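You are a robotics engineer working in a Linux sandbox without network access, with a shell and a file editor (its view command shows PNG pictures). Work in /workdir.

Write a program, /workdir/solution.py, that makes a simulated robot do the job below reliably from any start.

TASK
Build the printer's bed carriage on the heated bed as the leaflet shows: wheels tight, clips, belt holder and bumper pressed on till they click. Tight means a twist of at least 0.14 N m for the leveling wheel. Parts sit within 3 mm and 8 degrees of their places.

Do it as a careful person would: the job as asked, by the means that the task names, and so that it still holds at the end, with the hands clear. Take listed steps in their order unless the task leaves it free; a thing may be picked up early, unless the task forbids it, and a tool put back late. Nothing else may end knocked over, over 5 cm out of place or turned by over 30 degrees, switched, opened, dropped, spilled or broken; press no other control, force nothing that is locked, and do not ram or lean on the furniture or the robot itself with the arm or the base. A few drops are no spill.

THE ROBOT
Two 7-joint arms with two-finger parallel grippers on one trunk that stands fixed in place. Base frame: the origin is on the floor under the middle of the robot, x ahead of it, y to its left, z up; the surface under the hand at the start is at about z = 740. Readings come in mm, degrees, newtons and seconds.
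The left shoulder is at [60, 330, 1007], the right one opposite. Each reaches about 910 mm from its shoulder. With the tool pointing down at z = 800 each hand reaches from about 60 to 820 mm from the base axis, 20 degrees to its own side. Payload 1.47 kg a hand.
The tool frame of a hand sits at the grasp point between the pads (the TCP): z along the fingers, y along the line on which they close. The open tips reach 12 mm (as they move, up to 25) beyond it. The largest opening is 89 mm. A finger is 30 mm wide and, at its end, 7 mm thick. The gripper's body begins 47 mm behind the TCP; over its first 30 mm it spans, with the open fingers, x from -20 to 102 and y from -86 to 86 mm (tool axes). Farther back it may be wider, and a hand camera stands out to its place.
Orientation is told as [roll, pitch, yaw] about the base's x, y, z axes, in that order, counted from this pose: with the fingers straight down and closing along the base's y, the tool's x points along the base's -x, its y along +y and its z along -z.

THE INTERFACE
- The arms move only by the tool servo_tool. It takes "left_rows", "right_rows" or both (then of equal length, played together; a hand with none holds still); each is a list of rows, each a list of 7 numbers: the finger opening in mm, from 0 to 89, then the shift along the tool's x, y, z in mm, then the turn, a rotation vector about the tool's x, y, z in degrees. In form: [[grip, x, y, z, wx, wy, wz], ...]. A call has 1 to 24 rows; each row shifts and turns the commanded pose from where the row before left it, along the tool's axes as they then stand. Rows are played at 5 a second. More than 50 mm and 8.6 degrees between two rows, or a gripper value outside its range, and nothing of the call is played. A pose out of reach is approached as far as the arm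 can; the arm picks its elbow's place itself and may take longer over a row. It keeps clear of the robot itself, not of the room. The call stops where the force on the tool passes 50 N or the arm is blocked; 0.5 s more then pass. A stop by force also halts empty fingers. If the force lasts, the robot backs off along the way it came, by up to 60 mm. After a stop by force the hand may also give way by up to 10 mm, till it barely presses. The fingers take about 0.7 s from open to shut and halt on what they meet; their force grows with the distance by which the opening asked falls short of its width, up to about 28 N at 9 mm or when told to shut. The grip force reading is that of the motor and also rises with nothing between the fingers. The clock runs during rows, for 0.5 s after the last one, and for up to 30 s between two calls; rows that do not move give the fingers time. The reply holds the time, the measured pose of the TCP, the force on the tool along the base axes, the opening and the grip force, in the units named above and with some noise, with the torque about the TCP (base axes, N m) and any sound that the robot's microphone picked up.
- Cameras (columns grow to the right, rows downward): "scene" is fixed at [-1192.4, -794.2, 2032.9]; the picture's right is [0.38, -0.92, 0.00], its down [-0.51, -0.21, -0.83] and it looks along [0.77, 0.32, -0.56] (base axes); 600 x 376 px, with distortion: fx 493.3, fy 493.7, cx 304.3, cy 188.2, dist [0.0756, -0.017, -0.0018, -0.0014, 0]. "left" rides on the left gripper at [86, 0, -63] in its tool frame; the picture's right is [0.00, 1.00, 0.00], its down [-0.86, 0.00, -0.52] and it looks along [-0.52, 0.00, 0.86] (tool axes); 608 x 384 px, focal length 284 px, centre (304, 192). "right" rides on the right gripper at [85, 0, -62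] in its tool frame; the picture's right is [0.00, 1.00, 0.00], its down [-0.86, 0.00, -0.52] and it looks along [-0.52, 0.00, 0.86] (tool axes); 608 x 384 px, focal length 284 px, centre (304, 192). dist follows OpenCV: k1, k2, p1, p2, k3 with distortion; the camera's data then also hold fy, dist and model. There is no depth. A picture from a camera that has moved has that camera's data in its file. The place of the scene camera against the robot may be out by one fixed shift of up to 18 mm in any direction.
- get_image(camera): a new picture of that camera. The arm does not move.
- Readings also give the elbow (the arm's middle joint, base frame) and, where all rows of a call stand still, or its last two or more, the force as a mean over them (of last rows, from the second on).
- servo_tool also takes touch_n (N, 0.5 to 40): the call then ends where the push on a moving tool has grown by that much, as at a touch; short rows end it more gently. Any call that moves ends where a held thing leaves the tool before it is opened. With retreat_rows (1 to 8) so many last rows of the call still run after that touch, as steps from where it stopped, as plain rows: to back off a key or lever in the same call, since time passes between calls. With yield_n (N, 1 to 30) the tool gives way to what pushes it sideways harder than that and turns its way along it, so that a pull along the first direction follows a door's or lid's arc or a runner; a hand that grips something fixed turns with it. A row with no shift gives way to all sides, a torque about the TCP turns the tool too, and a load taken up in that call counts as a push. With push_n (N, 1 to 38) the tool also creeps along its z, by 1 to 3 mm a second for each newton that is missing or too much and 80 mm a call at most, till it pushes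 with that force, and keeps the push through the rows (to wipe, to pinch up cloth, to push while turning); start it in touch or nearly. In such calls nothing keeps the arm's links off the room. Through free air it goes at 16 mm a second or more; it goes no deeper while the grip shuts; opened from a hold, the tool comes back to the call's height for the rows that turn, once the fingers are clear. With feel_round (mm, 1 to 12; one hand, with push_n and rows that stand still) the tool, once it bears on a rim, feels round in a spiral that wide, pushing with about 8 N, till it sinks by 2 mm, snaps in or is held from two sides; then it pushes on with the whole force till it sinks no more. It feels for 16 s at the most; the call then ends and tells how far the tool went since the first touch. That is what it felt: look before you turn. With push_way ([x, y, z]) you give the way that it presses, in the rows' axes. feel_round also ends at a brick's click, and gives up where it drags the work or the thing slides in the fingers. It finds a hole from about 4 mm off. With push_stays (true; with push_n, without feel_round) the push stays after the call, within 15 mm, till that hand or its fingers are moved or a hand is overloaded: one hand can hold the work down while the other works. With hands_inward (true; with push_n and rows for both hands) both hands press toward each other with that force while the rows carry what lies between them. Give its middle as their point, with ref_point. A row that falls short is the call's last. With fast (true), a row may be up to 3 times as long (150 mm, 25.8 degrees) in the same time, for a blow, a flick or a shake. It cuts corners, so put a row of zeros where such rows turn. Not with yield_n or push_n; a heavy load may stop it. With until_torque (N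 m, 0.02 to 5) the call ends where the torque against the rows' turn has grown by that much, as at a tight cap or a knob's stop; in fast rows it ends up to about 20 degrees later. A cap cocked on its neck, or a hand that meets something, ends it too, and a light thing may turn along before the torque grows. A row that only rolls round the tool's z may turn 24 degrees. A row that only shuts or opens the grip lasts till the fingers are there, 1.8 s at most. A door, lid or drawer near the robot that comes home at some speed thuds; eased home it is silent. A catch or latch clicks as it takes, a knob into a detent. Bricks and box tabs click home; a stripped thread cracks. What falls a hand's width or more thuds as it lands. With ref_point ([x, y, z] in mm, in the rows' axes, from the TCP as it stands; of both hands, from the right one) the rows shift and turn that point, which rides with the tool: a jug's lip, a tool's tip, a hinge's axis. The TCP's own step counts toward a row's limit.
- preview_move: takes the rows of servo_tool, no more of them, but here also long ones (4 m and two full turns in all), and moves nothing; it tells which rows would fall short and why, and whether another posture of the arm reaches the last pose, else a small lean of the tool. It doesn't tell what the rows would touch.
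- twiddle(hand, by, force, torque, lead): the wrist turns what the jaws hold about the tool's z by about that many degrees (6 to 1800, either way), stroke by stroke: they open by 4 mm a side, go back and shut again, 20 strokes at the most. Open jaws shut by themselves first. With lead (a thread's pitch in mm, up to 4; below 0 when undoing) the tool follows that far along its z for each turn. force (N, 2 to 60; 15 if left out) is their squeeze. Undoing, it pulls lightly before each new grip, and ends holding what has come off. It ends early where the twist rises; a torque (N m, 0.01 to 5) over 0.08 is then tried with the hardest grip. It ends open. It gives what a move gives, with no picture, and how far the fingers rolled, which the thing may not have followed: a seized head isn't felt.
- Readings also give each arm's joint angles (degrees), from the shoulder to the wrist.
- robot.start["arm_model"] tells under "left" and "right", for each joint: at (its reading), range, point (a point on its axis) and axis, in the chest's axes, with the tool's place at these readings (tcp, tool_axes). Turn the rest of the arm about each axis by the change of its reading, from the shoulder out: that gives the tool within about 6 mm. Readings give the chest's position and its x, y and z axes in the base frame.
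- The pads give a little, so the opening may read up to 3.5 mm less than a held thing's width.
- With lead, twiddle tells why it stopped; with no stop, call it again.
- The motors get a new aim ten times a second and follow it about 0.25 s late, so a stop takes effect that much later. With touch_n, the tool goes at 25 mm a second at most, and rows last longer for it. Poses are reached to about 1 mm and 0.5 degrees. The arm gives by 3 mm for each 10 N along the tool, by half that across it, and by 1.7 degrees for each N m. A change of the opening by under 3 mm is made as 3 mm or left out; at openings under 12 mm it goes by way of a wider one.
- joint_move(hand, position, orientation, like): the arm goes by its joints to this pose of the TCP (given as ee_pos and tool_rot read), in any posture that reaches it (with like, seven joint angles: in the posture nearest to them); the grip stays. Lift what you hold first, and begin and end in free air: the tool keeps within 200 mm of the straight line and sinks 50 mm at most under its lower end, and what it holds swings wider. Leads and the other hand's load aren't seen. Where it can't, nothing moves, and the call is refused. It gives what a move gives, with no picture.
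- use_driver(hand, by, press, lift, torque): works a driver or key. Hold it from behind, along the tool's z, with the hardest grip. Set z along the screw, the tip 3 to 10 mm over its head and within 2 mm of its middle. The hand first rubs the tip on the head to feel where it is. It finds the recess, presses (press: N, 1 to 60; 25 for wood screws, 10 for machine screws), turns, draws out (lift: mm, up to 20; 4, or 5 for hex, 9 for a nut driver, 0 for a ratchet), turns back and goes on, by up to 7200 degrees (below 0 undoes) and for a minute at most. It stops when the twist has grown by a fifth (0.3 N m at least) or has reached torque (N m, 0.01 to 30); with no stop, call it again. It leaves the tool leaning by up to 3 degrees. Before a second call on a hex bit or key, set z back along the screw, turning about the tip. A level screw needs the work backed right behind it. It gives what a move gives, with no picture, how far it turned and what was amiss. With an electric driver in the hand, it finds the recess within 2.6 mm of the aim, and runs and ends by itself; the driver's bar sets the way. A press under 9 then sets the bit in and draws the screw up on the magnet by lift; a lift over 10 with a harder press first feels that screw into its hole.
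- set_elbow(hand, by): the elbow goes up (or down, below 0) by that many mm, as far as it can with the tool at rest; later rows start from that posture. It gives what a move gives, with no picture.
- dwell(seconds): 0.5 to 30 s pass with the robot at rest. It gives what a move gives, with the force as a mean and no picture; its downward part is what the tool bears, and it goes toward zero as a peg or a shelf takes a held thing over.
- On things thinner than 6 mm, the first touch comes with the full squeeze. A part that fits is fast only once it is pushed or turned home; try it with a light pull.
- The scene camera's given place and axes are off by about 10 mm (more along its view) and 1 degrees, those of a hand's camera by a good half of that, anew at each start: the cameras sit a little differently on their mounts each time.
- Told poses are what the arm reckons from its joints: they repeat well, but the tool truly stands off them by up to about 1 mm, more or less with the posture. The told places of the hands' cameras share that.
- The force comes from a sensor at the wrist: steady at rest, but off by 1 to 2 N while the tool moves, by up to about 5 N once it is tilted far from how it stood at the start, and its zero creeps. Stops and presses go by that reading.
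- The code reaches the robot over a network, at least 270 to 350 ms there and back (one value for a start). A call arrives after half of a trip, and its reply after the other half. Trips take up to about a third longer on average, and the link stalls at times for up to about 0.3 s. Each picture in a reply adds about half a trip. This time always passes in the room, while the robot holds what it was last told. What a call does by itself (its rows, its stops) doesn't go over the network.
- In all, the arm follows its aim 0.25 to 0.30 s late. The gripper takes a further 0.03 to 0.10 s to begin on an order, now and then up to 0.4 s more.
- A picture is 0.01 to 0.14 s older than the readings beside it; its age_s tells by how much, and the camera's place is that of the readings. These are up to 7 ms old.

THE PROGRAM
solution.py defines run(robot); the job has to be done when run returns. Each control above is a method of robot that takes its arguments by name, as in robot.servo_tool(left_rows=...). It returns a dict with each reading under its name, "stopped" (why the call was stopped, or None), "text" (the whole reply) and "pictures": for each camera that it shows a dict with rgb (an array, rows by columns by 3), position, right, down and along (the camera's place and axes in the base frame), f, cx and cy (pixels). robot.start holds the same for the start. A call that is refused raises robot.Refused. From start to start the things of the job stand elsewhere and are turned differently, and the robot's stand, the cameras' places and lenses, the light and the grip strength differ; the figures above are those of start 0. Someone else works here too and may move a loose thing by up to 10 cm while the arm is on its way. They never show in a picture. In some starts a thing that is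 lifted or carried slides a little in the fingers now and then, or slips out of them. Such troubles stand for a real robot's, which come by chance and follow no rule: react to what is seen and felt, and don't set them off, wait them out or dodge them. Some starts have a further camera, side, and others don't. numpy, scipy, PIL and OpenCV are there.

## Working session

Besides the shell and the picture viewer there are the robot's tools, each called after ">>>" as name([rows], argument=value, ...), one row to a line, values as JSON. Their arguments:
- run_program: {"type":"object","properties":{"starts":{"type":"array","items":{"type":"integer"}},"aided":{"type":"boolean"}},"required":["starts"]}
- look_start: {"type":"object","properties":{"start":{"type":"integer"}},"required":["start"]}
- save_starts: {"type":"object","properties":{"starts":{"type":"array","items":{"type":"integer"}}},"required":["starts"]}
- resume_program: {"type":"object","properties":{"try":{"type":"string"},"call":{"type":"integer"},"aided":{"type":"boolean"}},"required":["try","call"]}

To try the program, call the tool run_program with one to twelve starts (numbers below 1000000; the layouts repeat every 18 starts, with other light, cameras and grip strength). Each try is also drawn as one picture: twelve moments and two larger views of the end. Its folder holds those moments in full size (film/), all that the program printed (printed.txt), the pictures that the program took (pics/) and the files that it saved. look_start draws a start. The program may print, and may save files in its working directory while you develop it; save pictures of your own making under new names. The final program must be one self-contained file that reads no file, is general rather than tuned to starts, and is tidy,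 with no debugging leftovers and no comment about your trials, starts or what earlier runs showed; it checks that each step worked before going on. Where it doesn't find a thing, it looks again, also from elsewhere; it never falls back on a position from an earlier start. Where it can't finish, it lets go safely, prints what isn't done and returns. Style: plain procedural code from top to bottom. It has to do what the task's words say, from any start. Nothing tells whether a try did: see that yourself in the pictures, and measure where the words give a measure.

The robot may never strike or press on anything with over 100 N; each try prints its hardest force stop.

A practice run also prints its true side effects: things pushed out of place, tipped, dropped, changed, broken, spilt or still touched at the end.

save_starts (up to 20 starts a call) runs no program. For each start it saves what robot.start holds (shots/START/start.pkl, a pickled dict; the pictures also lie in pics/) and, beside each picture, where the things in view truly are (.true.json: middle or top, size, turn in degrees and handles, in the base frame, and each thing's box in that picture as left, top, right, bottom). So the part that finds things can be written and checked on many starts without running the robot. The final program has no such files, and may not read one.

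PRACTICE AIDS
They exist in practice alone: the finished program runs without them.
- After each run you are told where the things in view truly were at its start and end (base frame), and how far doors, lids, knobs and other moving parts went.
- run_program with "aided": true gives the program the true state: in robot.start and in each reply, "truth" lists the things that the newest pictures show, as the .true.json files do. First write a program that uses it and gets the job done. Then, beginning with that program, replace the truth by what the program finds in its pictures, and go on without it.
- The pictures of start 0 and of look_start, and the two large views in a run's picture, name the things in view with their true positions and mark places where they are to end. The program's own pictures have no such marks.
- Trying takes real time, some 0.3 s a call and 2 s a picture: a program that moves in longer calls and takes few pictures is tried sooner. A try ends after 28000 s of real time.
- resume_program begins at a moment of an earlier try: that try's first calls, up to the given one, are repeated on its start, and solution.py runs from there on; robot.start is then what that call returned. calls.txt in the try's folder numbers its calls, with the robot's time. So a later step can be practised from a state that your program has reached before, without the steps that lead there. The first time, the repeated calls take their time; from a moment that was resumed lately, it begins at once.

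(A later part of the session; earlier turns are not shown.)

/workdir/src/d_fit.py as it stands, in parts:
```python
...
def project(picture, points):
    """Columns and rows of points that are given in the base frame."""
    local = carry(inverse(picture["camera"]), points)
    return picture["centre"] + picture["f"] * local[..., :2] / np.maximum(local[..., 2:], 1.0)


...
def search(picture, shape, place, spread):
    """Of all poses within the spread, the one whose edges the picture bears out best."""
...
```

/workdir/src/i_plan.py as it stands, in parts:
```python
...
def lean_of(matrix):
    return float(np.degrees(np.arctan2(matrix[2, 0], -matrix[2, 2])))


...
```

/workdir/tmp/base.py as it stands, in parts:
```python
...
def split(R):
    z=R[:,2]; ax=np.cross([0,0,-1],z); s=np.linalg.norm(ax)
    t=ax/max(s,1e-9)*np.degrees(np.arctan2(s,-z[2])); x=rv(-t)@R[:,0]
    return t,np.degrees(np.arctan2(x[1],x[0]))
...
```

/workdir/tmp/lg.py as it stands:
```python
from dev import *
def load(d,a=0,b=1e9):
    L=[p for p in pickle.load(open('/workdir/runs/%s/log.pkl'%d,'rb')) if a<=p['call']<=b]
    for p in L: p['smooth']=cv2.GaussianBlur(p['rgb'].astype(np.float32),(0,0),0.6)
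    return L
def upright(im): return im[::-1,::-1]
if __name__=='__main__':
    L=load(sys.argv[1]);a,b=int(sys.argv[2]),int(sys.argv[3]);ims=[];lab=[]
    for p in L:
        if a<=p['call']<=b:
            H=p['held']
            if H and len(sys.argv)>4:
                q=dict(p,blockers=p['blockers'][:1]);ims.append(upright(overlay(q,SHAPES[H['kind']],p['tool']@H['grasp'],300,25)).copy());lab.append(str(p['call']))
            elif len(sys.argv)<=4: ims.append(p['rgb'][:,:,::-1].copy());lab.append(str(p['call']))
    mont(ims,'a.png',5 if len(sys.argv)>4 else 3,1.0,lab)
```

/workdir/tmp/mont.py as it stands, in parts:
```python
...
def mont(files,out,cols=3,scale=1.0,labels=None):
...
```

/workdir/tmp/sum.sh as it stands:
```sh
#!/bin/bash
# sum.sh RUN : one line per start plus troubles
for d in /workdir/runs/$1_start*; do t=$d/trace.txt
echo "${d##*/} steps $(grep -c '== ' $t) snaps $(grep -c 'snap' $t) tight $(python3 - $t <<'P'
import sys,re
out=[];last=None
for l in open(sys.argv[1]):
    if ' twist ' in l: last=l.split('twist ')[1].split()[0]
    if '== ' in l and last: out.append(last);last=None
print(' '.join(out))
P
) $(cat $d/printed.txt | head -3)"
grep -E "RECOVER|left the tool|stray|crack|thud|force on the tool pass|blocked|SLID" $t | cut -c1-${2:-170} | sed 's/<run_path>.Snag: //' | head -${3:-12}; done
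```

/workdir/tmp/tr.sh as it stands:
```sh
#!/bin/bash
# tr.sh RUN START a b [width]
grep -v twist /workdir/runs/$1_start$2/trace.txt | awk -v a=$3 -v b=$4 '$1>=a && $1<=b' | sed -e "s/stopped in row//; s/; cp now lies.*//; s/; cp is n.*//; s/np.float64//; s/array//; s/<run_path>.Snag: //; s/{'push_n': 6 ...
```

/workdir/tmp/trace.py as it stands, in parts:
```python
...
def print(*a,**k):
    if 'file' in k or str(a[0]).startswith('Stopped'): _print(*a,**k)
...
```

```bash
cd /workdir && for s in 72 75 77 79 83 85 87 89; do echo "--- $s"; grep -A1 "enter True" runs/035_start$s/trace.txt | grep measure | awk '{n=$4; if ($5=="spacer") n=n"_sp"; printf "%s:%s ", n, $NF}'; echo; done; tmp/sum.sh 035 10 0; tmp/tr.sh 035 79 189 360 150 | grep -v "^ *[0-9]* *[0-9]* *>" | head -40
```

```text
--- 72
cover:t0 tall_sp:t0 tall_sp:t0 tall_sp:t0 short_sp:t0 plate:t0 wheel:t0 wheel:t0 wheel:t0 wheel:t0 bearing:t3 bearing:t8 bearing:t8 clip:t0 clip:t8 clip:t9 bumper:t0 holder:t0 
--- 75
cover:t0 tall_sp:t0 tall_sp:t0 tall_sp:t0 short_sp:t0 plate:t0 wheel:t0 wheel:t0 wheel:t0 wheel:t0 bearing:t4 bearing:t8 clip:t0 clip:t0 clip:t0 bumper:t0 holder:t0 
--- 77
cover:t0 tall_sp:t0 tall_sp:t180 tall_sp:t0 short_sp:t180 plate:t0 wheel:t0 wheel:t0 wheel:t0 wheel:t0 bearing:t8 bearing:t19 bearing:t8 clip:t7 clip:t0 clip:t8 bumper:t0 holder:t0 
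--- 79
cover:t0 tall_sp:t0 tall_sp:t0 tall_sp:t0 short_sp:t0 plate:t0 wheel:t0 wheel:t0 wheel:t0 wheel:t0 bearing:t134 bearing:t15 bearing:t4 clip:t130 clip:t1 clip:t0 bumper:t0 holder:t0 
--- 83
cover:t0 tall_sp:t0 tall_sp:t0 tall_sp:t0 short_sp:t0 plate:t0 wheel:t0 wheel:t0 wheel:t0 wheel:t0 bearing:t3 bearing:t80 clip:t2 clip:t82 clip:t0 bumper:t0 holder:t0 
--- 85
cover:t0 tall_sp:t0 tall_sp:t0 tall_sp:t0 short_sp:t0 plate:t0 wheel:t0 wheel:t0 wheel:t0 wheel:t0 wheel:t0 bearing:t8 bearing:t8 bearing:t125 clip:t0 clip:t0 bumper:t180 holder:t0 
--- 87
cover:t0 tall_sp:t0 tall_sp:t0 tall_sp:t180 short_sp:t0 plate:t0 wheel:t0 wheel:t0 wheel:t0 wheel:t0 bearing:t7 bearing:t2 clip:t0 clip:t0 clip:t0 bumper:t0 holder:t0 
--- 89
cover:t0 tall_sp:t0 tall_sp:t0 tall_sp:t0 short_sp:t0 plate:t0 wheel:t0 wheel:t0 wheel:t0 wheel:t0 bearing:t2 bearing:t18 bearing:t0 clip:t8 clip:t0 clip:t1 bumper:t1 holder:t0 
035_start72 steps 18 snaps 5 tight 0.25 0.30 
035_start74 steps 1 snaps 0 tight  Stopped: the cover could not be fitted. Not done: cover, tall spacer, tall spacer, tall spacer, short spacer, plate, wheel, wheel, wheel, wheel, bearing, bearing, bearing, clip, clip, clip, bumper, holder.
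035_start75 steps 18 snaps 5 tight 0.25 0.53 
035_start77 steps 18 snaps 5 tight 0.25 0.50 
035_start79 steps 18 snaps 5 tight 0.51 
035_start82 steps 1 snaps 0 tight  Stopped: the cover could not be fitted. Not done: cover, tall spacer, tall spacer, tall spacer, short spacer, plate, wheel, wheel, wheel, wheel, bearing, bearing, bearing, clip, clip, clip, bumper, holder.
035_start83 steps 18 snaps 5 tight 0.41 0.57 
035_start85 steps 18 snaps 4 tight 0.27 0.62 
035_start87 steps 18 snaps 5 tight 0.42 0.25 0.25 
035_start89 steps 18 snaps 5 tight  
 189 434 measure tall spacer (([-0.5, -0.1, 0.4]), (0.0)) TRUE spacer [ 1.3 -1.6 -0.4] y-101.0 t0
 189 434 == short spacer [85. 85.]
 189 434 plan left seat [249.3 58. 740. ] [526.1 135.4 752. ] lean -0/-0 cost 1.0
 196 451 measure short spacer (([ 0.4, -2. , -0. ]), (0.0)) TRUE spacer [ 0.3 -0. -0.5] y-83.0 t0
 202 461 held w 14.8
 205 466 DROP short spacer [-35.7 50.1 58.8]
 206 467 RECOVER dropped
 220 491 stray short spacer 0.34 [-83.9 37.2 8. ] 0 flat TRUE spacer [-0.1 0.2 -1. ] y-89.0 t0
 228 522 exam short spacer 0.33 [-83.8 37. 7.1] 0 flat TRUE spacer [-0.2 0.4 -0.1] y-89.0 t0
 241 552 exam short spacer 0.09 [-140.5 -63.4 -1. ] 1 flat TRUE bearing [-6.4 -0.2 -1. ] y171.0 t0
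 249 572 exam short spacer 0.15 [-108.8 -116.3 3.3] 1 flat TRUE spacer [23.8 30.7 5.7] y164.0 t0
 262 604 exam short spacer 0.18 [ 97.8 113. 7.4] 1 askew TRUE l cover [ -6.7 -46.6 0.6] y-91.0 t0
```

```bash
cd /workdir && tmp/tr.sh 035 85 1793 1900 190 | head -40; cd tmp; cat > y7.py <<'E'
from lg import *
L=load('035_start85',1793,1860);ims=[];lab=[]
for p in L:
    T=[t for t in p['truth'] or [] if 'bumper' in t['name']]
    if T:
        u=project(p,np.array(T[0]['centre']))
        ims.append(cv2.resize(cv2.getRectSubPix(p['rgb'][::-1,::-1,::-1].copy(),(80,80),tuple(np.array([607,383])-u)),(240,240),interpolation=cv2.INTER_CUBIC));lab.append('%d t%s'%(p['call'],T[0]['tilt']))
mont(ims,'a.png',7,1.0,lab)
E
python3 y7.py
```

```text
1793 4102 GAVE UP the clip could not be fitted
1793 4102 == bumper [-85. 0.]
1793 4102 plan left seat [314.6 252.2 740. ] [407.3 -51.4 771.1] lean -5/-5 cost 1.3
1800 4117 measure bumper (([ 0. , -0.3, 0. ]), (-0.0)) TRUE spacer [ 92.4 -217.9 9. ] y68.0 t0
1807 4128 held w 15.5
1810 4133 DROP bumper [-119.5 97.2 67.8]
1811 4135 RECOVER dropped
1823 4160 exam bumper 0.48 [-131.8 134.4 0.2] 0 flat TRUE spacer [ 46.8 -50.4 8.8] y68.0 t0
1823 4160 plan left seat [360.2 84.4 740.2] [407.3 -51.4 771.1] lean -5/-5 cost 0.6
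1825 4166 measure bumper (([-0.2, -0. , -0. ]), (-0.0)) TRUE spacer [ 47. -50.4 8.8] y68.0 t0
1829 4173 held w 15.8
1832 4177 measure plate (([-1. , 0.1, 0. ]), (0.2)) TRUE e plate [-0.3 0.5 0.1] y-90.0 t0
1835 4184 > l [404.4 -44.4 802.7] F [-1.2 -0.5 -1.3] w 15.8 T4.0 16 touch
1835 4184 enter True [ 0.1 -0.1 1.3]
1839 4188 measure bumper (([0. , 0.3, 0.8]), (-0.0)) TRUE ng clip [ 53.7 5.2 -21. ] y13.0 t180
1842 4196 > l [406.2 -51.4 814.9] F [-1.3 -0.6 -0.7] w 0.0 T4.0 12 touch
1846 4200 > l [406.3 -51.4 813.5] F [-5.8 5.1 18. ] w 0.0 {} heard: snap
1847 4202 == holder [0. 0.]
1847 4202 plan left seat [351.1 186.9 740. ] [491.3 -51.5 771.1] lean 0/-0 cost 0.8
1849 4206 measure holder (([-0.4, 0.3, 0. ]), (0.1)) TRUE spacer [ 56.3 -153.1 8. ] y68.0 t0
1855 4216 held w 18.2
1858 4221 measure plate (([ 0.6, -0.1, 0.2]), (-0.0)) TRUE e plate [-0.9 0.6 -0. ] y-90.0 t0
1863 4229 > l [492.6 -52. 807.7] F [-1. -0.6 -1.2] w 18.2 T4.0 10 touch
1864 4235 > l [491.4 -51.6 801.8] F [-1.3 -0.5 -0.1] w 18.2 FEEL went: [-1.2, 0.8, -5.6] 3 it sank and bears again, or is held from two sides
1864 4235 enter True [-0.5 0.2 0.8]
1868 4240 measure holder (([0.2, 0.7, 1.5]), (-0.2)) TRUE e plate [-0. -0.1 -9.8] y-90.0 t0
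1871 4248 > l [492.3 -51.1 818. ] F [-0.9 -0.3 -0.3] w 0.0 T4.0 12 touch
1878 4255 > l [492.9 -51.1 816.5] F [-6.9 6. 29.4] w 0.0 {} heard: snap
1882 4265 ENDTraceback (most recent call last):
  File "/workdir/tmp/y7.py", line 8, in <module>
    mont(ims,'a.png',7,1.0,lab)
    ~~~~^^^^^^^^^^^^^^^^^^^^^^^
  File "/workdir/tmp/mont.py", line 11, in mont
    h=max(i.shape[0] for i in ims);w=max(i.shape[1] for i in ims)
ValueError: max() iterable argument is empty
```

View /workdir/tmp/a.png

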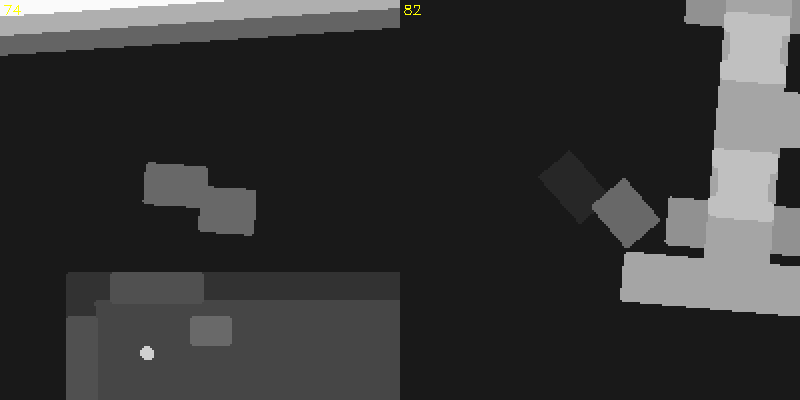

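```bash
cd /workdir && tmp/tr.sh 035 85 451 560 190 | head -40; echo ...; tmp/tr.sh 035 85 658 860 190 | head -60
```

```text
 451 1033 measure wheel (([-1.1, -0.7, 1.8]), (-0.0)) TRUE g wheel [ 1.2 -0.2 1.2] y93.0 t0
 451 1033 == wheel [ 85. -85.]
 451 1033 plan right seat [ 644.4 -157.8 740. ] [ 576. -135.1 771. ] lean 5/5 cost 0.4
 453 1037 measure wheel (([-0.4, 0. , -0. ]), (0.0)) TRUE g wheel [ 0. -0.2 -0. ] y142.0 t0
 461 1048 held w 38.3
 463 1051 DROP wheel [ 82.6 -85.8 68.1]
 464 1053 RECOVER dropped
 478 1075 stray wheel 0.41 [ 95.9 -83.7 19.1] 1 flat TRUE spacer [-10.8 -1.2 -10. ] y79.0 t0
 486 1116 exam wheel 0.55 [ 89.2 -74.3 29.3] 0 flat TRUE g wheel [-1.1 -0.7 1.7] y156.0 t13
 486 1116 plan right seat [ 581.1 -124.3 771.3] [ 576. -135.1 771. ] lean -0/0 cost 0.1
 488 1123 measure wheel (([ 3.6, 2.7, -0. ]), (0.0)) TRUE g wheel [-4.8 -3.4 1.8] y156.0 t13
 494 1132 held w 38.3
 497 1134 measure plate (([-0.9, 0.3, 0. ]), (0.4)) TRUE e plate [ 0.9 -1.1 0.3] y-90.0 t0
 497 1134 kept wheel [ 0.1 -0.2 -0.3] yaw 0 tilt 13 13 w 38.3
 502 1143 > r [ 575.5 -134.3 803. ] F [ 1.4 -0.2 1.2] w 38.3 T4.0 12 touch
 503 1160 > r [ 565.5 -141.2 797.6] F [0.6 1.4 5.3] w 38.0 FEEL went: [-10.2, -6.8, -5.2]
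 505 1162 enter False [-10.9 -6.9 -0. ]
 507 1164 measure plate (([ 1. , -0.1, -0. ]), (-0.2)) TRUE e plate [ 0.9 -0. 0.3] y-90.0 t0
 507 1164 kept wheel [ 0.7 -0.4 -0.6] yaw -5 tilt 13 5 w 38.0
 510 1170 > r [ 575.9 -134.8 800.9] F [0.8 0.5 0.8] w 38.0 T4.0 14 touch
 510 1170 enter True [-0.3 0.1 3.3]
 514 1174 measure wheel None TRUE spacer [ 1.5 -0.4 -20. ] y79.0 t0
 516 1178 measure wheel None TRUE spacer [ 1.5 -0.4 -20. ] y79.0 t0
 518 1183 measure wheel None TRUE spacer [ 1.5 -0.4 -20. ] y79.0 t0
 522 1193 measure wheel None TRUE spacer [ 1.5 -0.4 -20. ] y79.0 t0
 522 1193 RECOVER the wheel is not in its place
 536 1216 stray wheel 0.97 [ 43.5 -90.1 7. ] 2 flat TRUE g wheel [ 0.5 -0.8 0. ] y44.0 t180
 544 1258 exam wheel 0.82 [ 43.8 -90.3 6.3] 2 flat TRUE g wheel [ 0.2 -0.6 0.7] y44.0 t180
 544 1258 plan right RESCUE [ 535.8 -140.4 762.3] [420. 145. 754.] lean -0/-0 cost 6.4
 546 1270 measure wheel (([0.6, 0.2, 0. ]), (0.0)) TRUE g wheel [-0.4 -0.8 0.7] y44.0 t180
 552 1280 held w 38.3
 558 1294 > r [414. 138.5 767.7] F [0.8 0.4 1.2] w 38.3 T3 12 touch
 559 1294 kept wheel [-0.6 -0.2 0.4] yaw -0 tilt 180 179 w 38.3
...
 658 1536 == wheel [-85. -85.]
 658 1536 plan left seat [651.9 -43.1 740. ] [ 407.3 -135.8 771. ] lean 5/5 cost 0.8
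 660 1539 measure wheel (([ 0.2, -0.9, 0. ]), (0.0)) TRUE g wheel [-0.1 -0.1 0. ] y-114.0 t0
 666 1549 held w 38.3
 668 1552 DROP wheel [ 88.9 -19.1 70.4]
 669 1554 RECOVER dropped
 686 1592 exam wheel 0.79 [181.6 28. -2.3] 2 flat TRUE g wheel [-0.6 -1. 0.3] y14.0 t180
 686 1592 plan right RELAY [673.6 -22. 753.7] [318.5 31.1 758.8] lean 55/-35 cost 14.5
 688 1607 measure wheel (([-0.8, -0.5, -0. ]), (0.0)) TRUE g wheel [ 0.2 -0.5 0.3] y14.0 t180
 696 1618 held w 38.9
 702 1633 > r [325.6 43.8 772.8] F [ 1.6 -0.2 0.4] w 38.9 T3 10 touch
 703 1633 kept wheel [ 0.5 -0. 0.7] yaw -30 tilt 180 90 w 38.9
 719 1665 exam wheel 0.66 [-178.3 75.8 10.2] 1 flat TRUE g wheel [-0.6 0.3 -0.2] y-30.0 t90
 719 1665 plan right seat [317.1 31.8 759.2] [ 407.3 -135.8 771. ] lean 55/-35 cost 4.7
 726 1685 measure wheel (([-1.3, 1. , 0. ]), (-1.8)) TRUE g wheel [ 0.8 -0.8 -0.2] y-30.0 t90
 731 1693 held w 38.3
 734 1700 measure plate (([1.1, 1. , 0. ]), (-0.2)) TRUE e plate [ 0. -0.5 0.3] y-90.0 t0
 734 1700 kept wheel [-0.4 0.4 -0.2] yaw -24 tilt 90 1 w 38.3
 739 1708 > r [ 416.9 -140. 805.7] F [ 0.5 -0.6 0.6] w 38.3 T4.0 12 touch
 739 1708 enter True [-0.6 -0. 3.5]
 743 1713 measure wheel (([-1.2, 0. , 2.5]), (-0.0)) TRUE g wheel [ 0.2 -0.5 0.6] y-143.0 t0
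 743 1713 turn right 159 -101 lean 0
 776 1814 > r [ 407.3 -134.6 798.5] F [0.5 0.8 0.5] w 38.0 {'until_torque': 0.1} 17 the torque grew by the amount asked
 785 1827 == wheel [-85. 85.]
 785 1827 plan right seat [ 478.8 -523.9 740. ] [407.9 35.5 771. ] lean -0/0 cost 1.1
 787 1831 measure wheel (([-0. , 0.1, -0. ]), (-0.0)) TRUE g wheel [ 0.3 -0.2 0. ] y168.0 t0
 793 1841 held w 38.0
 796 1845 DROP wheel [ -34.6 -305.8 50.2]
 797 1847 RECOVER dropped
 809 1872 exam wheel 0.79 [ -29. -366.2 -2.2] 0 flat TRUE g wheel [0. 0.2 0.2] y179.0 t0
 809 1872 plan right seat [ 463. -416.2 739.8] [407.9 35.5 771. ] lean -0/0 cost 1.0
 811 1877 measure wheel (([ 0.3, 0. , -0. ]), (0.0)) TRUE g wheel [-0.3 0.2 0.2] y179.0 t0
 816 1886 held w 37.6
 820 1894 measure plate (([ 0.8, -1. , 0. ]), (-0.1)) TRUE e plate [-0.8 0.4 0.3] y-90.0 t0
 820 1894 kept wheel [ 0.7 0.1 -1.4] yaw -0 tilt 0 0 w 37.3
 823 1900 > r [408.9 35.2 802. ] F [0.8 0.2 0.5] w 37.3 T4.0 13 touch
 823 1900 enter True [0.1 0.6 3.8]
 827 1904 measure wheel None TRUE spacer [ -0.8 0.4 -20. ] y68.0 t0
 828 1908 > r [385.4 15.7 846.7] F [0.3 0.4 0.7] w 88.4 {} heard: thud
 829 1908 measure wheel None TRUE spacer [ -0.8 0.4 -20. ] y68.0 t0
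 831 1912 measure wheel None TRUE spacer [ -0.8 0.4 -20. ] y68.0 t0
 835 1922 measure wheel None TRUE spacer [ -0.8 0.4 -20. ] y68.0 t0
 835 1922 RECOVER the wheel is not in its place
 859 1966 stray wheel 0.08 [-97.6 23.8 41.9] 1 askew TRUE e plate [ 98.6 -24.8 -17.9] y-90.0 t0
```

```bash
cd /workdir/tmp; cat > y7.py <<'E'
from lg import *
L=load('035_start85',811,835)+load('035_start85',505,516);ims=[];lab=[]
for p in L:
    ims.append(p['rgb'][::-1,::-1,::-1].copy());lab.append('%d'%(p['call']))
    print(p['call'],p['tool'][:3,3],[(t['centre'],t['tilt']) for t in p['truth'] if 'wheel' in t['name']])
mont(ims[:5]+ims[-3:-2],'a.png',3,1.0,lab[:5]+lab[-3:-2])
E
python3 y7.py; sed -n '818,830p' ../runs/035_start85/calls.txt | cut -c1-250
```

```text
811 [ 463.1 -416.2  811.3] [([408.0, -135.0, 778.0], 0), ([578.0, -135.0, 778.0], 0), ([463.0, -416.0, 747.0], 0), ([578.0, 35.0, 781.0], 0)]
817 [ 463.3 -416.3  767. ] [([408.0, -135.0, 778.0], 0), ([578.0, -135.0, 778.0], 0), ([462.0, -416.0, 747.0], 0), ([578.0, 35.0, 781.0], 0)]
820 [408.9  35.6 818.6] [([408.0, -135.0, 778.0], 0), ([578.0, -135.0, 778.0], 0), ([409.0, 35.0, 800.0], 0), ([578.0, 35.0, 781.0], 0)]
827 [408.4  33.7 846.5] [([407.0, -135.0, 778.0], 0), ([577.0, -135.0, 778.0], 0), ([214.0, 144.0, 650.0], 89), ([578.0, 35.0, 781.0], 0)]
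829 [385.4  15.7 846.7] [([407.0, -135.0, 778.0], 0), ([577.0, -135.0, 778.0], 0), ([94.0, 161.0, 53.0], 0), ([578.0, 35.0, 781.0], 0)]
831 [420.4   6.9 846.5] [([407.0, -135.0, 778.0], 0), ([577.0, -135.0, 778.0], 0), ([94.0, 161.0, 53.0], 0), ([578.0, 35.0, 781.0], 0)]
835 [395.6  46.4 850.5] [([407.0, -135.0, 778.0], 0), ([577.0, -135.0, 778.0], 0), ([94.0, 161.0, 53.0], 0), ([578.0, 35.0, 781.0], 0)]
507 [ 564.  -141.5  808.3] [([652.0, -44.0, 747.0], 0), ([561.0, -145.0, 791.0], 5), ([479.0, -524.0, 747.0], 0), ([578.0, 34.0, 781.0], 0)]
514 [ 575.5 -135.9  845. ] [([652.0, -44.0, 747.0], 0), ([536.0, -141.0, 756.0], 180), ([479.0, -524.0, 747.0], 0), ([578.0, 34.0, 781.0], 0)]
516 [ 547.6 -141.1  847. ] [([652.0, -44.0, 747.0], 0), ([536.0, -141.0, 756.0], 180), ([479.0, -524.0, 747.0], 0), ([578.0, 34.0, 781.0], 0)]
818 1891.8 s servo_tool
819 1893.7 s servo_tool
820 1894.0 s get_image
821 1895.3 s servo_tool
822 1896.4 s servo_tool
823 1899.9 s servo_tool
824 1901.2 s servo_tool
825 1903.0 s servo_tool
826 1904.1 s servo_tool
827 1904.4 s get_image
828 1907.9 s servo_tool
829 1908.2 s get_image
830 1912.5 s servo_tool
```

View /workdir/tmp/a.png

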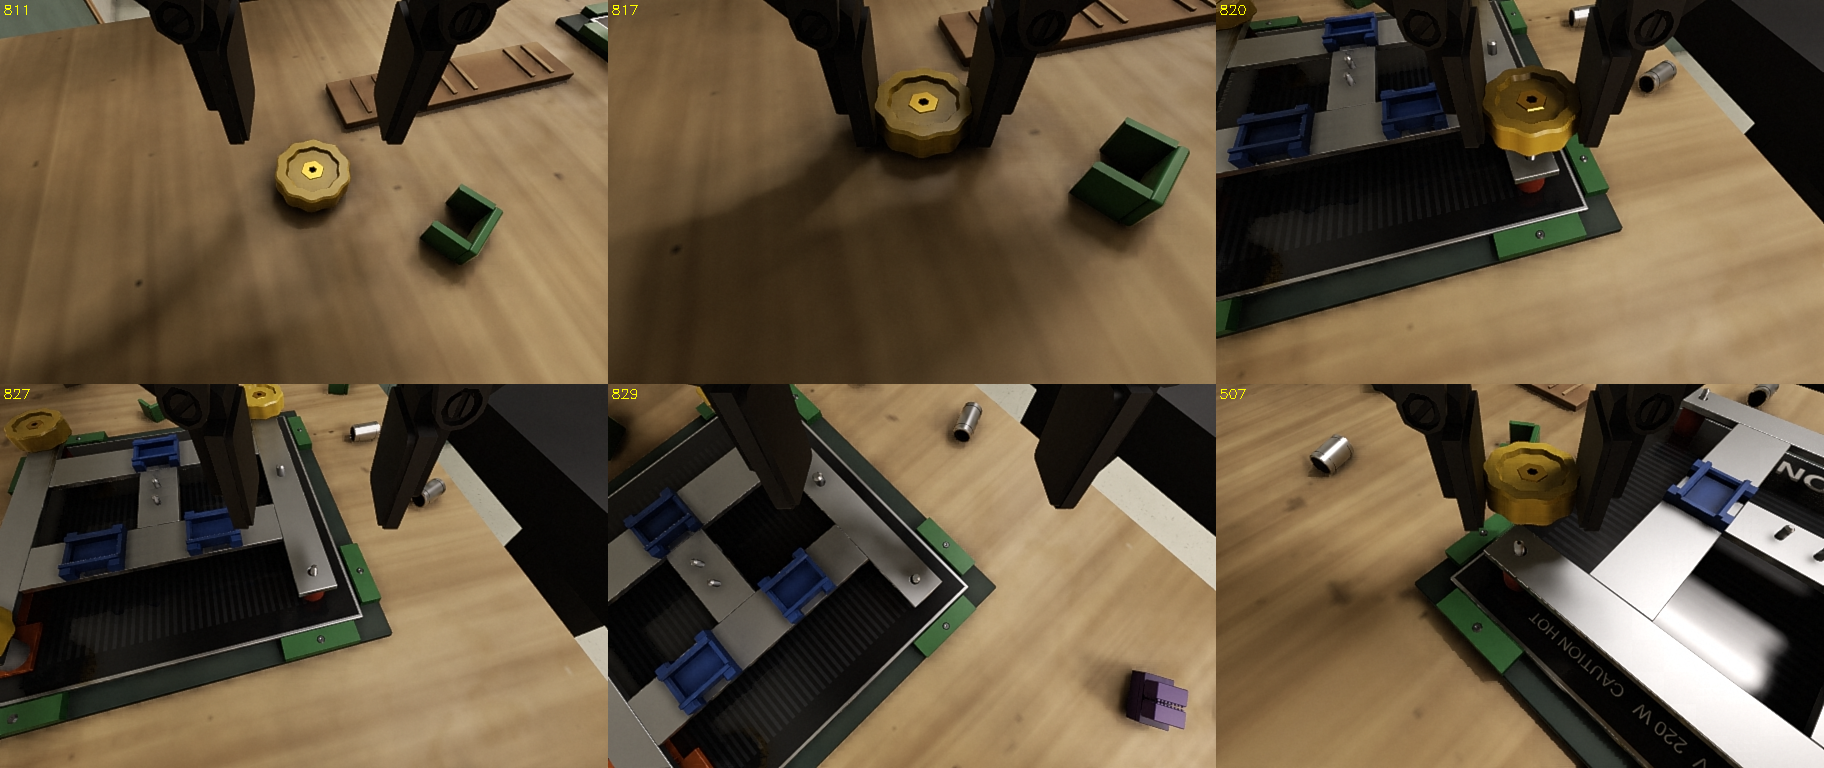

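```bash
cd /workdir/tmp; cat > y8.py <<'E'
import re,glob,collections,numpy as np
np.set_printoptions(precision=1,suppress=True,linewidth=200)
D=collections.defaultdict(list)
for f in sorted(glob.glob('/workdir/runs/0[23]*_start*/trace.txt')):
    T=open(f).read().split('\n');kind=None
    for i,l in enumerate(T):
        m=re.search(r'== ([a-z ]+) \[',l)
        if m: kind=m[1]
        m=re.search(r'enter (True|False) \[(.*)\]',l)
        if m:
            v=np.array(m[2].split(),float);feel=any('feel_round' in x for x in T[i-3:i])
            k=[x for x in T[max(0,i-6):i] if re.search('(kept|SLID) ',x)];sl=None
            if k: sl=float(re.search(r'\[(.*?)\]',k[-1])[1].split()[2])
            nxt=[]
            for x in T[i+1:i+12]:
                if '==' in x or 'plan' in x: break
                nxt.append(x)
            bad=any('not in its place' in x or 'does not click' in x for x in nxt)
            D[kind].append((v[2],feel,m[1]=='True',bad,sl,f.split('/')[-2],l.split()[0]))
for k,E in D.items():
    print(k,len(E),'feel',sum(e[1] for e in E),'false',sum(not e[2] for e in E))
    for feel in (False,True):
        z=np.array([e[0] for e in E if e[1]==feel and e[2] and not e[3]])
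        if len(z): print('   feel' if feel else '   direct',len(z),np.percentile(z,[0,5,25,50,75,95,100]))
    s=np.array([e[4] for e in E if e[4] is not None]);print('   slide',np.percentile(s,[0,2,10,50,90,98,100]))
    for e in E:
        if e[3] or not e[2]: print('      ',e)
E
python3 y8.py | cut -c1-150
```

```text
cover 50 feel 7 false 0
   direct 43 [-1.1 -0.3 -0.1  0.1  0.2  0.6  1.5]
   feel 7 [-0.2 -0.2 -0.1  0.2  1.4  3.   3.4]
   slide [-0.9 -0.7 -0.4  0.1  0.6  2.5  4. ]
tall spacer 150 feel 66 false 0
   direct 84 [-1.7 -0.6 -0.3 -0.2  0.   0.2  0.5]
   feel 66 [-2.1 -1.8 -0.4 -0.2  0.   0.1  0.2]
   slide [-2.3 -2.  -0.7 -0.2  0.4  0.6  0.9]
short spacer 47 feel 23 false 0
   direct 24 [-1.9 -0.8 -0.5 -0.3 -0.1  0.2  0.5]
   feel 23 [-2.3 -1.7 -0.4 -0.2 -0.1  0.2  0.3]
   slide [-2.5 -2.  -0.7  0.2  0.7  1.   1. ]
plate 47 feel 7 false 0
   direct 40 [-0.2 -0.1  0.2  0.4  0.5  0.8  1.1]
   feel 7 [-0.6 -0.5 -0.2  0.   0.4  1.3  1.6]
   slide [-0.8 -0.7 -0.6 -0.1  0.5  1.   3.7]
wheel 189 feel 39 false 4
   direct 147 [0.1 2.6 3.  3.1 3.2 3.6 4.7]
   feel 35 [-1.   2.3  2.9  3.   3.2  4.3  4.5]
   slide [-1.8 -0.9 -0.5 -0.1  0.3  0.7  0.9]
       (np.float64(4.8), True, False, False, -0.3, '027_start7', '276')
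       (np.float64(2.9), False, True, True, -0.7, '028_start2', '425')
       (np.float64(5.3), True, False, False, -0.2, '033_start0', '447')
       (np.float64(10.0), True, False, False, -0.4, '033_start0', '624')
       (np.float64(-0.0), True, False, True, -0.3, '035_start85', '505')
       (np.float64(3.3), False, True, True, -0.6, '035_start85', '510')
       (np.float64(3.8), False, True, True, -1.4, '035_start85', '823')
bearing 140 feel 39 false 8
   direct 100 [-1.2 -0.5 -0.2  0.   0.1  0.2  1. ]
   feel 31 [-1.1 -0.6 -0.2 -0.1  0.1  1.8  1.9]
   slide [-3.  -0.8 -0.4  0.4  0.9  1.4  2.8]
       (np.float64(2.9), True, False, False, None, '026_start4', '474')
       (np.float64(3.0), True, False, False, None, '026_start4', '480')
       (np.float64(2.5), True, False, False, None, '026_start4', '489')
       (np.float64(-0.0), False, True, True, 0.1, '028_start8', '542')
       (np.float64(5.6), True, False, False, 0.8, '028_start8', '662')
       (np.float64(-0.2), True, False, False, 0.7, '030_start8', '598')
       (np.float64(-0.1), True, False, False, 0.6, '031_start43', '593')
       (np.float64(0.0), True, False, False, 0.6, '035_start77', '870')
       (np.float64(0.1), True, False, False, -0.1, '035_start89', '428')
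clip 217 feel 180 false 50
   direct 34 [0.4 0.8 1.  1.1 1.3 1.6 2.1]
   feel 82 [-0.7  0.4  0.9  1.1  1.3  2.5  3.4]
   slide [-1.4 -0.9 -0.6  0.1  0.9  3.1  4.2]
       (np.float64(6.1), True, False, False, 4.2, '027_start2', '616')
       (np.float64(5.8), True, False, True, 2.8, '027_start2', '627')
       (np.float64(3.5), True, True, True, 1.2, '027_start2', '637')
       (np.float64(5.3), True, False, False, 0.5, '027_start4', '568')
       (np.float64(0.6), True, True, True, 0.6, '028_start12', '549')
       (np.float64(1.0), True, True, True, 0.2, '028_start14', '537')
       (np.float64(0.2), True, True, True, -0.7, '028_start14', '582')
       (np.float64(0.2), True, True, True, -0.0, '028_start14', '627')
       (np.float64(0.1), True, True, True, -0.5, '028_start14', '673')
       (np.float64(0.1), True, True, True, -1.4, '028_start14', '721')
       (np.float64(0.0), True, True, True, 0.1, '028_start14', '763')
       (np.float64(-0.2), True, True, True, -0.4, '028_start14', '805')
       (np.float64(-0.1), True, True, True, -0.3, '028_start14', '849')
       (np.float64(1.3), True, True, True, -0.0, '030_start15', '873')
       (np.float64(-0.1), True, True, True, -0.7, '030_start15', '906')
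       (np.float64(-0.2), True, True, True, 0.2, '030_start15', '944')
       (np.float64(-0.1), True, True, True, 0.5, '030_start15', '982')
       (np.float64(-0.3), True, True, True, -0.4, '030_start15', '1016')
       (np.float64(0.1), True, True, True, 0.1, '030_start15', '1043')
       (np.float64(0.2), True, True, True, -0.1, '030_start15', '1080')
       (np.float64(-0.1), True, True, True, -1.1, '030_start15', '1110')
       (np.float64(0.1), True, True, True, 0.0, '030_start15', '1135')
       (np.float64(-0.3), True, True, True, 0.4, '030_start15', '1161')
       (np.float64(-0.2), True, True, True, -0.2, '030_start15', '1191')
       (np.float64(-0.2), False, True, True, -0.2, '030_start15', '1218')
       (np.float64(-0.0), True, True, True, -0.3, '030_start15', '1247')
       (np.float64(-0.0), True, True, True, -0.2, '030_start15', '1273')
       (np.float64(-0.0), True, True, True, 0.1, '030_start15', '1299')
       (np.float64(-0.2), True, True, True, -0.5, '030_start15', '1333')
       (np.float64(-0.6), True, True, True, 0.4, '030_start15', '1362')
       (np.float64(0.0), True, True, True, -0.4, '030_start15', '1388')
       (np.float64(0.1), False, True, True, -0.3, '030_start15', '1411')
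       (np.float64(0.3), True, True, True, -0.2, '030_start15', '1445')
       (np.float64(-0.1), True, True, True, -1.0, '030_start15', '1472')
       (np.float64(0.0), True, True, True, -0.8, '030_start15', '1499')
       (np.float64(0.2), True, True, True, -0.2, '030_start15', '1535')
       (np.float64(0.1), True, True, True, 0.6, '030_start15', '1567')
       (np.float64(1.0), True, True, True, 0.2, '030_start4', '935')
       (np.float64(-0.2), True, True, True, -0.2, '030_start4', '957')
       (np.float64(-0.0), True, True, True, -0.0, '030_start4', '983')
       (np.float64(-0.2), True, True, True, -0.8, '030_start4', '1015')
       (np.float64(-0.0), True, True, True, 0.1, '030_start4', '1042')
       (np.float64(0.1), True, True, True, 0.2, '030_start4', '1076')
       (np.float64(-0.1), True, True, True, -0.1, '030_start4', '1111')
       (np.float64(-0.1), True, True, True, -0.5, '030_start4', '1141')
       (np.float64(0.9), False, True, True, -0.1, '030_start4', '1189')
       (np.float64(4.5), True, False, False, -0.1, '030_start4', '1217')
       (np.float64(1.2), True, True, True, 0.2, '030_start4', '1275')
       (np.float64(2.6), True, True, True, 2.3, '030_start4', '1306')
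       (np.float64(0.0), True, True, True, -0.4, '030_start4', '1337')
       (np.float64(0.4), True, True, True, 0.4, '030_start4', '1363')
       (np.float64(0.2), True, True, True, -0.6, '030_start4', '1394')
       (np.float64(-0.2), True, True, True, 0.1, '030_start4', '1420')
       (np.float64(-0.1), True, True, True, -0.1, '030_start4', '1450')
       (np.float64(0.1), True, True, True, -0.2, '030_start4', '1477')
       (np.float64(3.9), True, False, False, 3.1, '031_start51', '683')
       (np.float64(4.0), True, False, False, 3.2, '031_start51', '689')
       (np.float64(16.7), True, False, False, 0.3, '032_start1', '1116')
       (np.float64(16.6), True, False, False, -0.1, '032_start1', '1127')
       (np.float64(16.7), True, False, False, 0.2, '032_start1', '1158')
       (np.float64(16.7), True, False, False, -0.6, '032_start1', '1169')
       (np.float64(16.7), True, False, False, 0.4, '032_start1', '1202')
       (np.float64(16.7), True, False, False, 0.1, '032_start1', '1213')
       (np.float64(16.3), True, False, False, 0.4, '032_start1', '1243')
       (np.float64(16.2), True, False, False, -0.3, '032_start1', '1253')
       (np.float64(16.1), True, False, False, 0.3, '032_start1', '1282')
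       (np.float64(16.0), True, False, False, 0.7, '032_start1', '1293')
       (np.float64(16.6), True, False, False, 0.0, '032_start1', '1327')
       (np.float64(16.5), True, False, False, 0.4, '032_start1', '1339')
       (np.float64(16.9), True, False, False, -0.2, '032_start1', '1370')
       (np.float64(16.8), True, False, False, 0.6, '032_start1', '1380')
       (np.float64(15.8), True, False, False, -0.2, '032_start1', '1412')
       (np.float64(15.4), True, False, False, 0.7, '032_start1', '1424')
       (np.float64(16.7), True, False, False, 0.3, '032_start1', '1454')
       (np.float64(16.2), True, False, False, -0.4, '032_start1', '1465')
       (np.float64(16.5), True, False, False, -0.4, '032_start1', '1493')
       (np.float64(16.5), True, False, False, 0.2, '032_start1', '1504')
       (np.float64(7.5), True, False, False, 0.1, '032_start1', '1663')
       (np.float64(7.2), True, False, False, -0.5, '032_start1', '1672')
       (np.float64(7.5), True, False, False, -0.6, '032_start1', '1702')
       (np.float64(7.3), True, False, False, 0.2, '032_start1', '1713')
       (np.float64(7.1), True, False, False, 0.6, '032_start1', '1741')
       (np.float64(6.8), True, False, False, 0.1, '032_start1', '1750')
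       (np.float64(7.6), True, False, False, 0.2, '032_start1', '1783')
       (np.float64(7.1), True, False, False, 0.4, '032_start1', '1793')
       (np.float64(7.3), True, False, False, -0.4, '032_start1', '1820')
       (np.float64(7.2), True, False, False, -0.1, '032_start1', '1830')
       (np.float64(7.3), True, False, False, 0.5, '032_start1', '1860')
       (np.float64(7.1), True, False, False, 0.3, '032_start1', '1871')
       (np.float64(7.1), True, False, False, -0.8, '032_start1', '1902')
       (np.float64(7.1), True, False, False, -0.9, '032_start1', '1909')
       (np.float64(6.9), True, False, False, -0.8, '032_start1', '1939')
       (np.float64(6.9), True, False, False, -0.8, '032_start1', '1948')
       (np.float64(7.5), True, False, False, 0.2, '032_start1', '1977')
       (np.float64(7.6), True, False, False, 0.3, '032_start1', '1988')
       (np.float64(4.1), True, False, False, 3.2, '035_start75', '907')
       (np.float64(4.2), True, False, False, 4.1, '035_start75', '912')
       (np.float64(4.5), True, False, False, 3.0, '035_start83', '1710')
       (np.float64(4.2), True, False, False, 2.9, '035_start83', '1726')
       (np.float64(3.6), True, False, False, -1.2, '035_start83', '1817')
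       (np.float64(3.7), True, False, False, 2.1, '035_start83', '1822')
bumper 37 feel 20 false 0
   direct 17 [0.8 0.9 1.  1.2 1.3 2.1 3.6]
   feel 20 [0.6 1.  1.1 1.2 1.4 1.7 2.5]
   slide [-0.4 -0.4 -0.2  0.3  0.8  0.9  0.9]
holder 70 feel 61 false 29
   direct 6 [0.7 0.8 0.9 1.2 1.6 1.9 2. ]
   feel 29 [-0.2  0.6  0.9  1.1  1.3  2.3  2.7]
   slide [0.2 0.3 0.7 1.6 2.1 2.3 2.3]
       (np.float64(4.3), True, False, False, None, '032_start12', '1479')
       (np.float64(3.7), True, False, False, None, '032_start12', '1490')
       (np.float64(5.4), True, False, False, None, '032_start12', '1524')
       (np.float64(6.3), True, False, False, None, '032_start12', '1532')
       (np.float64(4.7), True, False, False, None, '032_start12', '1565')
       (np.float64(7.0), True, False, False, None, '032_start12', '1576')
       (np.float64(4.8), True, False, False, None, '032_start12', '1608')
       (np.float64(3.9), True, False, False, None, '032_start12', '1618')
       (np.float64(4.6), True, False, False, None, '032_start12', '1648')
       (np.float64(5.7), True, False, False, None, '032_start12', '1659')
       (np.float64(5.4), True, False, False, None, '032_start12', '1689')
       (np.float64(5.6), True, False, False, None, '032_start12', '1695')
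       (np.float64(6.1), True, False, False, None, '032_start12', '1728')
       (np.float64(6.1), True, False, False, None, '032_start12', '1738')
       (np.float64(4.4), True, False, False, None, '032_start12', '1767')
       (np.float64(4.7), True, False, False, None, '032_start12', '1781')
       (np.float64(6.8), True, False, False, None, '032_start12', '1812')
       (np.float64(5.5), True, False, False, None, '032_start12', '1823')
       (np.float64(5.5), True, False, False, None, '032_start6', '1553')
       (np.float64(4.0), True, False, False, None, '032_start6', '1563')
       (np.float64(5.4), True, False, False, None, '032_start6', '1595')
       (np.float64(5.3), True, False, False, None, '032_start6', '1603')
       (np.float64(4.5), True, False, False, None, '032_start6', '1632')
       (np.float64(6.9), True, False, False, None, '032_start6', '1640')
       (np.float64(3.4), True, True, True, None, '032_start6', '1665')
       (np.float64(0.1), True, True, True, None, '032_start6', '1693')
       (np.float64(0.3), True, False, True, None, '032_start6', '1726')
       (np.float64(0.3), True, True, True, None, '032_start6', '1741')
       (np.float64(0.3), False, True, True, None, '032_start6', '1767')
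       (np.float64(0.3), False, True, True, None, '032_start6', '1799')
       (np.float64(-0.1), False, True, True, None, '032_start6', '1827')
       (np.float64(5.5), True, False, False, 1.6, '035_start87', '1147')
       (np.float64(5.0), True, False, False, 1.5, '035_start87', '1155')
       (np.float64(5.3), True, False, False, 2.0, '035_start87', '1191')
       (np.float64(5.1), True, False, False, 2.3, '035_start87', '1197')
```

```bash
cd /workdir; tmp/tr.sh 028 2 408 436 190 | head -16; sed -n '418,432p' runs/028_start2/calls.txt | tr '\n' ';'; cd tmp; cat > y7.py <<'E'
from lg import *
L=load('028_start2',405,432);ims=[];lab=[]
for p in L:
    ims.append(p['rgb'][::-1,::-1,::-1].copy());lab.append('%d'%(p['call']))
    print(p['call'],p['tool'][:3,3],lean_of(p['tool']),[(t['centre'],t['tilt']) for t in p['truth'] if 'wheel' in t['name']])
mont(ims[:6],'a.png',3,1.0,lab[:6])
E
python3 y7.py; grep -h "> .*T4.0" ../runs/035_start85/trace.txt | head -0; grep -n "^ *82[0-7] \|^ *51[0-4] " ../runs/035_start85/trace.txt | cut -c1-330
```

```text
 414 899 held w 37.5
 418 907 measure plate (([ 0.5, 0.3, -0. ]), (-0.1)) TRUE e plate [-0.1 -0.8 0.1] y-90.0 t0
 418 907 kept wheel [-1.9 1.1 -0.7] yaw 0 tilt 17 16 w 37.5
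 425 917 enter True [0.5 0.1 2.9]
 427 920 > r [507.4 33.2 822.5] F [ 0.5 -0.9 -0.1] w 47.7 {} heard: thud
 429 922 measure wheel None TRUE spacer [ -0.3 -1. -20.1] y-76.0 t0
 431 925 measure wheel None TRUE spacer [ -0.3 -1. -20.1] y-76.0 t0
 433 929 measure wheel None TRUE spacer [ -0.3 -1. -20.1] y-76.0 t0
418 907.0 s get_image;419 908.3 s servo_tool;420 909.5 s servo_tool;421 910.5 s servo_tool;422 911.7 s servo_tool;423 915.0 s servo_tool;424 916.1 s servo_tool;425 917.2 s servo_tool;426 918.5 s servo_tool;427 920.4 s servo_tool;428 921.5 s servo_tool;429 921.9 s get_image;430 924.6 s servo_tool;431 925.0 s get_image;432 929.4 s servo_tool;405 [ 673.3 -191.9  815.4] 15.100021948411266 [([678.0, 34.0, 778.0], 0), ([678.0, -136.0, 778.0], 0), ([674.0, -193.0, 750.0], 17), ([508.0, -136.0, 778.0], 0)]
415 [ 674.4 -187.   769.7] 14.900021684605129 [([678.0, 34.0, 778.0], 0), ([678.0, -136.0, 778.0], 0), ([674.0, -193.0, 750.0], 17), ([508.0, -136.0, 778.0], 0)]
418 [506.1  33.1 818.5] 15.300088844900714 [([678.0, 34.0, 778.0], 0), ([678.0, -136.0, 778.0], 0), ([510.0, 35.0, 799.0], 16), ([508.0, -136.0, 778.0], 0)]
429 [507.4  33.  847.4] 15.000021816641118 [([678.0, 34.0, 778.0], 0), ([677.0, -136.0, 778.0], 0), ([634.0, 377.0, 19.0], 90), ([507.0, -136.0, 778.0], 0)]
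431 [484.6  20.9 836.7] 20.100253473126358 [([678.0, 34.0, 778.0], 0), ([677.0, -136.0, 778.0], 0), ([843.0, 637.0, 19.0], 90), ([507.0, -136.0, 778.0], 0)]
105: 510 1170    > r [ 575.9 -134.8  800.9] F [0.8 0.5 0.8] w 38.0 {'touch_n': 4.0} stopped in row 14 (right hand): touch; cp now lies on the row's line, as far along as the tool got
106: 510 1170 enter True [-0.3  0.1  3.3]
107: 514 1174 measure wheel None TRUE  spacer [  1.5  -0.4 -20. ] y79.0 t0
181: 820 1894 measure plate (array([ 0.8, -1. ,  0. ]), np.float64(-0.1)) TRUE e plate [-0.8  0.4  0.3] y-90.0 t0
182: 820 1894 kept wheel [ 0.7  0.1 -1.4] yaw -0 tilt 0 0 w 37.3
183: 823 1900    > r [408.9  35.2 802. ] F [0.8 0.2 0.5] w 37.3 {'touch_n': 4.0} stopped in row 13 (right hand): touch; cp now lies on the row's line, as far along as the tool got
184: 823 1900 enter True [0.1 0.6 3.8]
185: 827 1904 measure wheel None TRUE  spacer [ -0.8   0.4 -20. ] y68.0 t0
```

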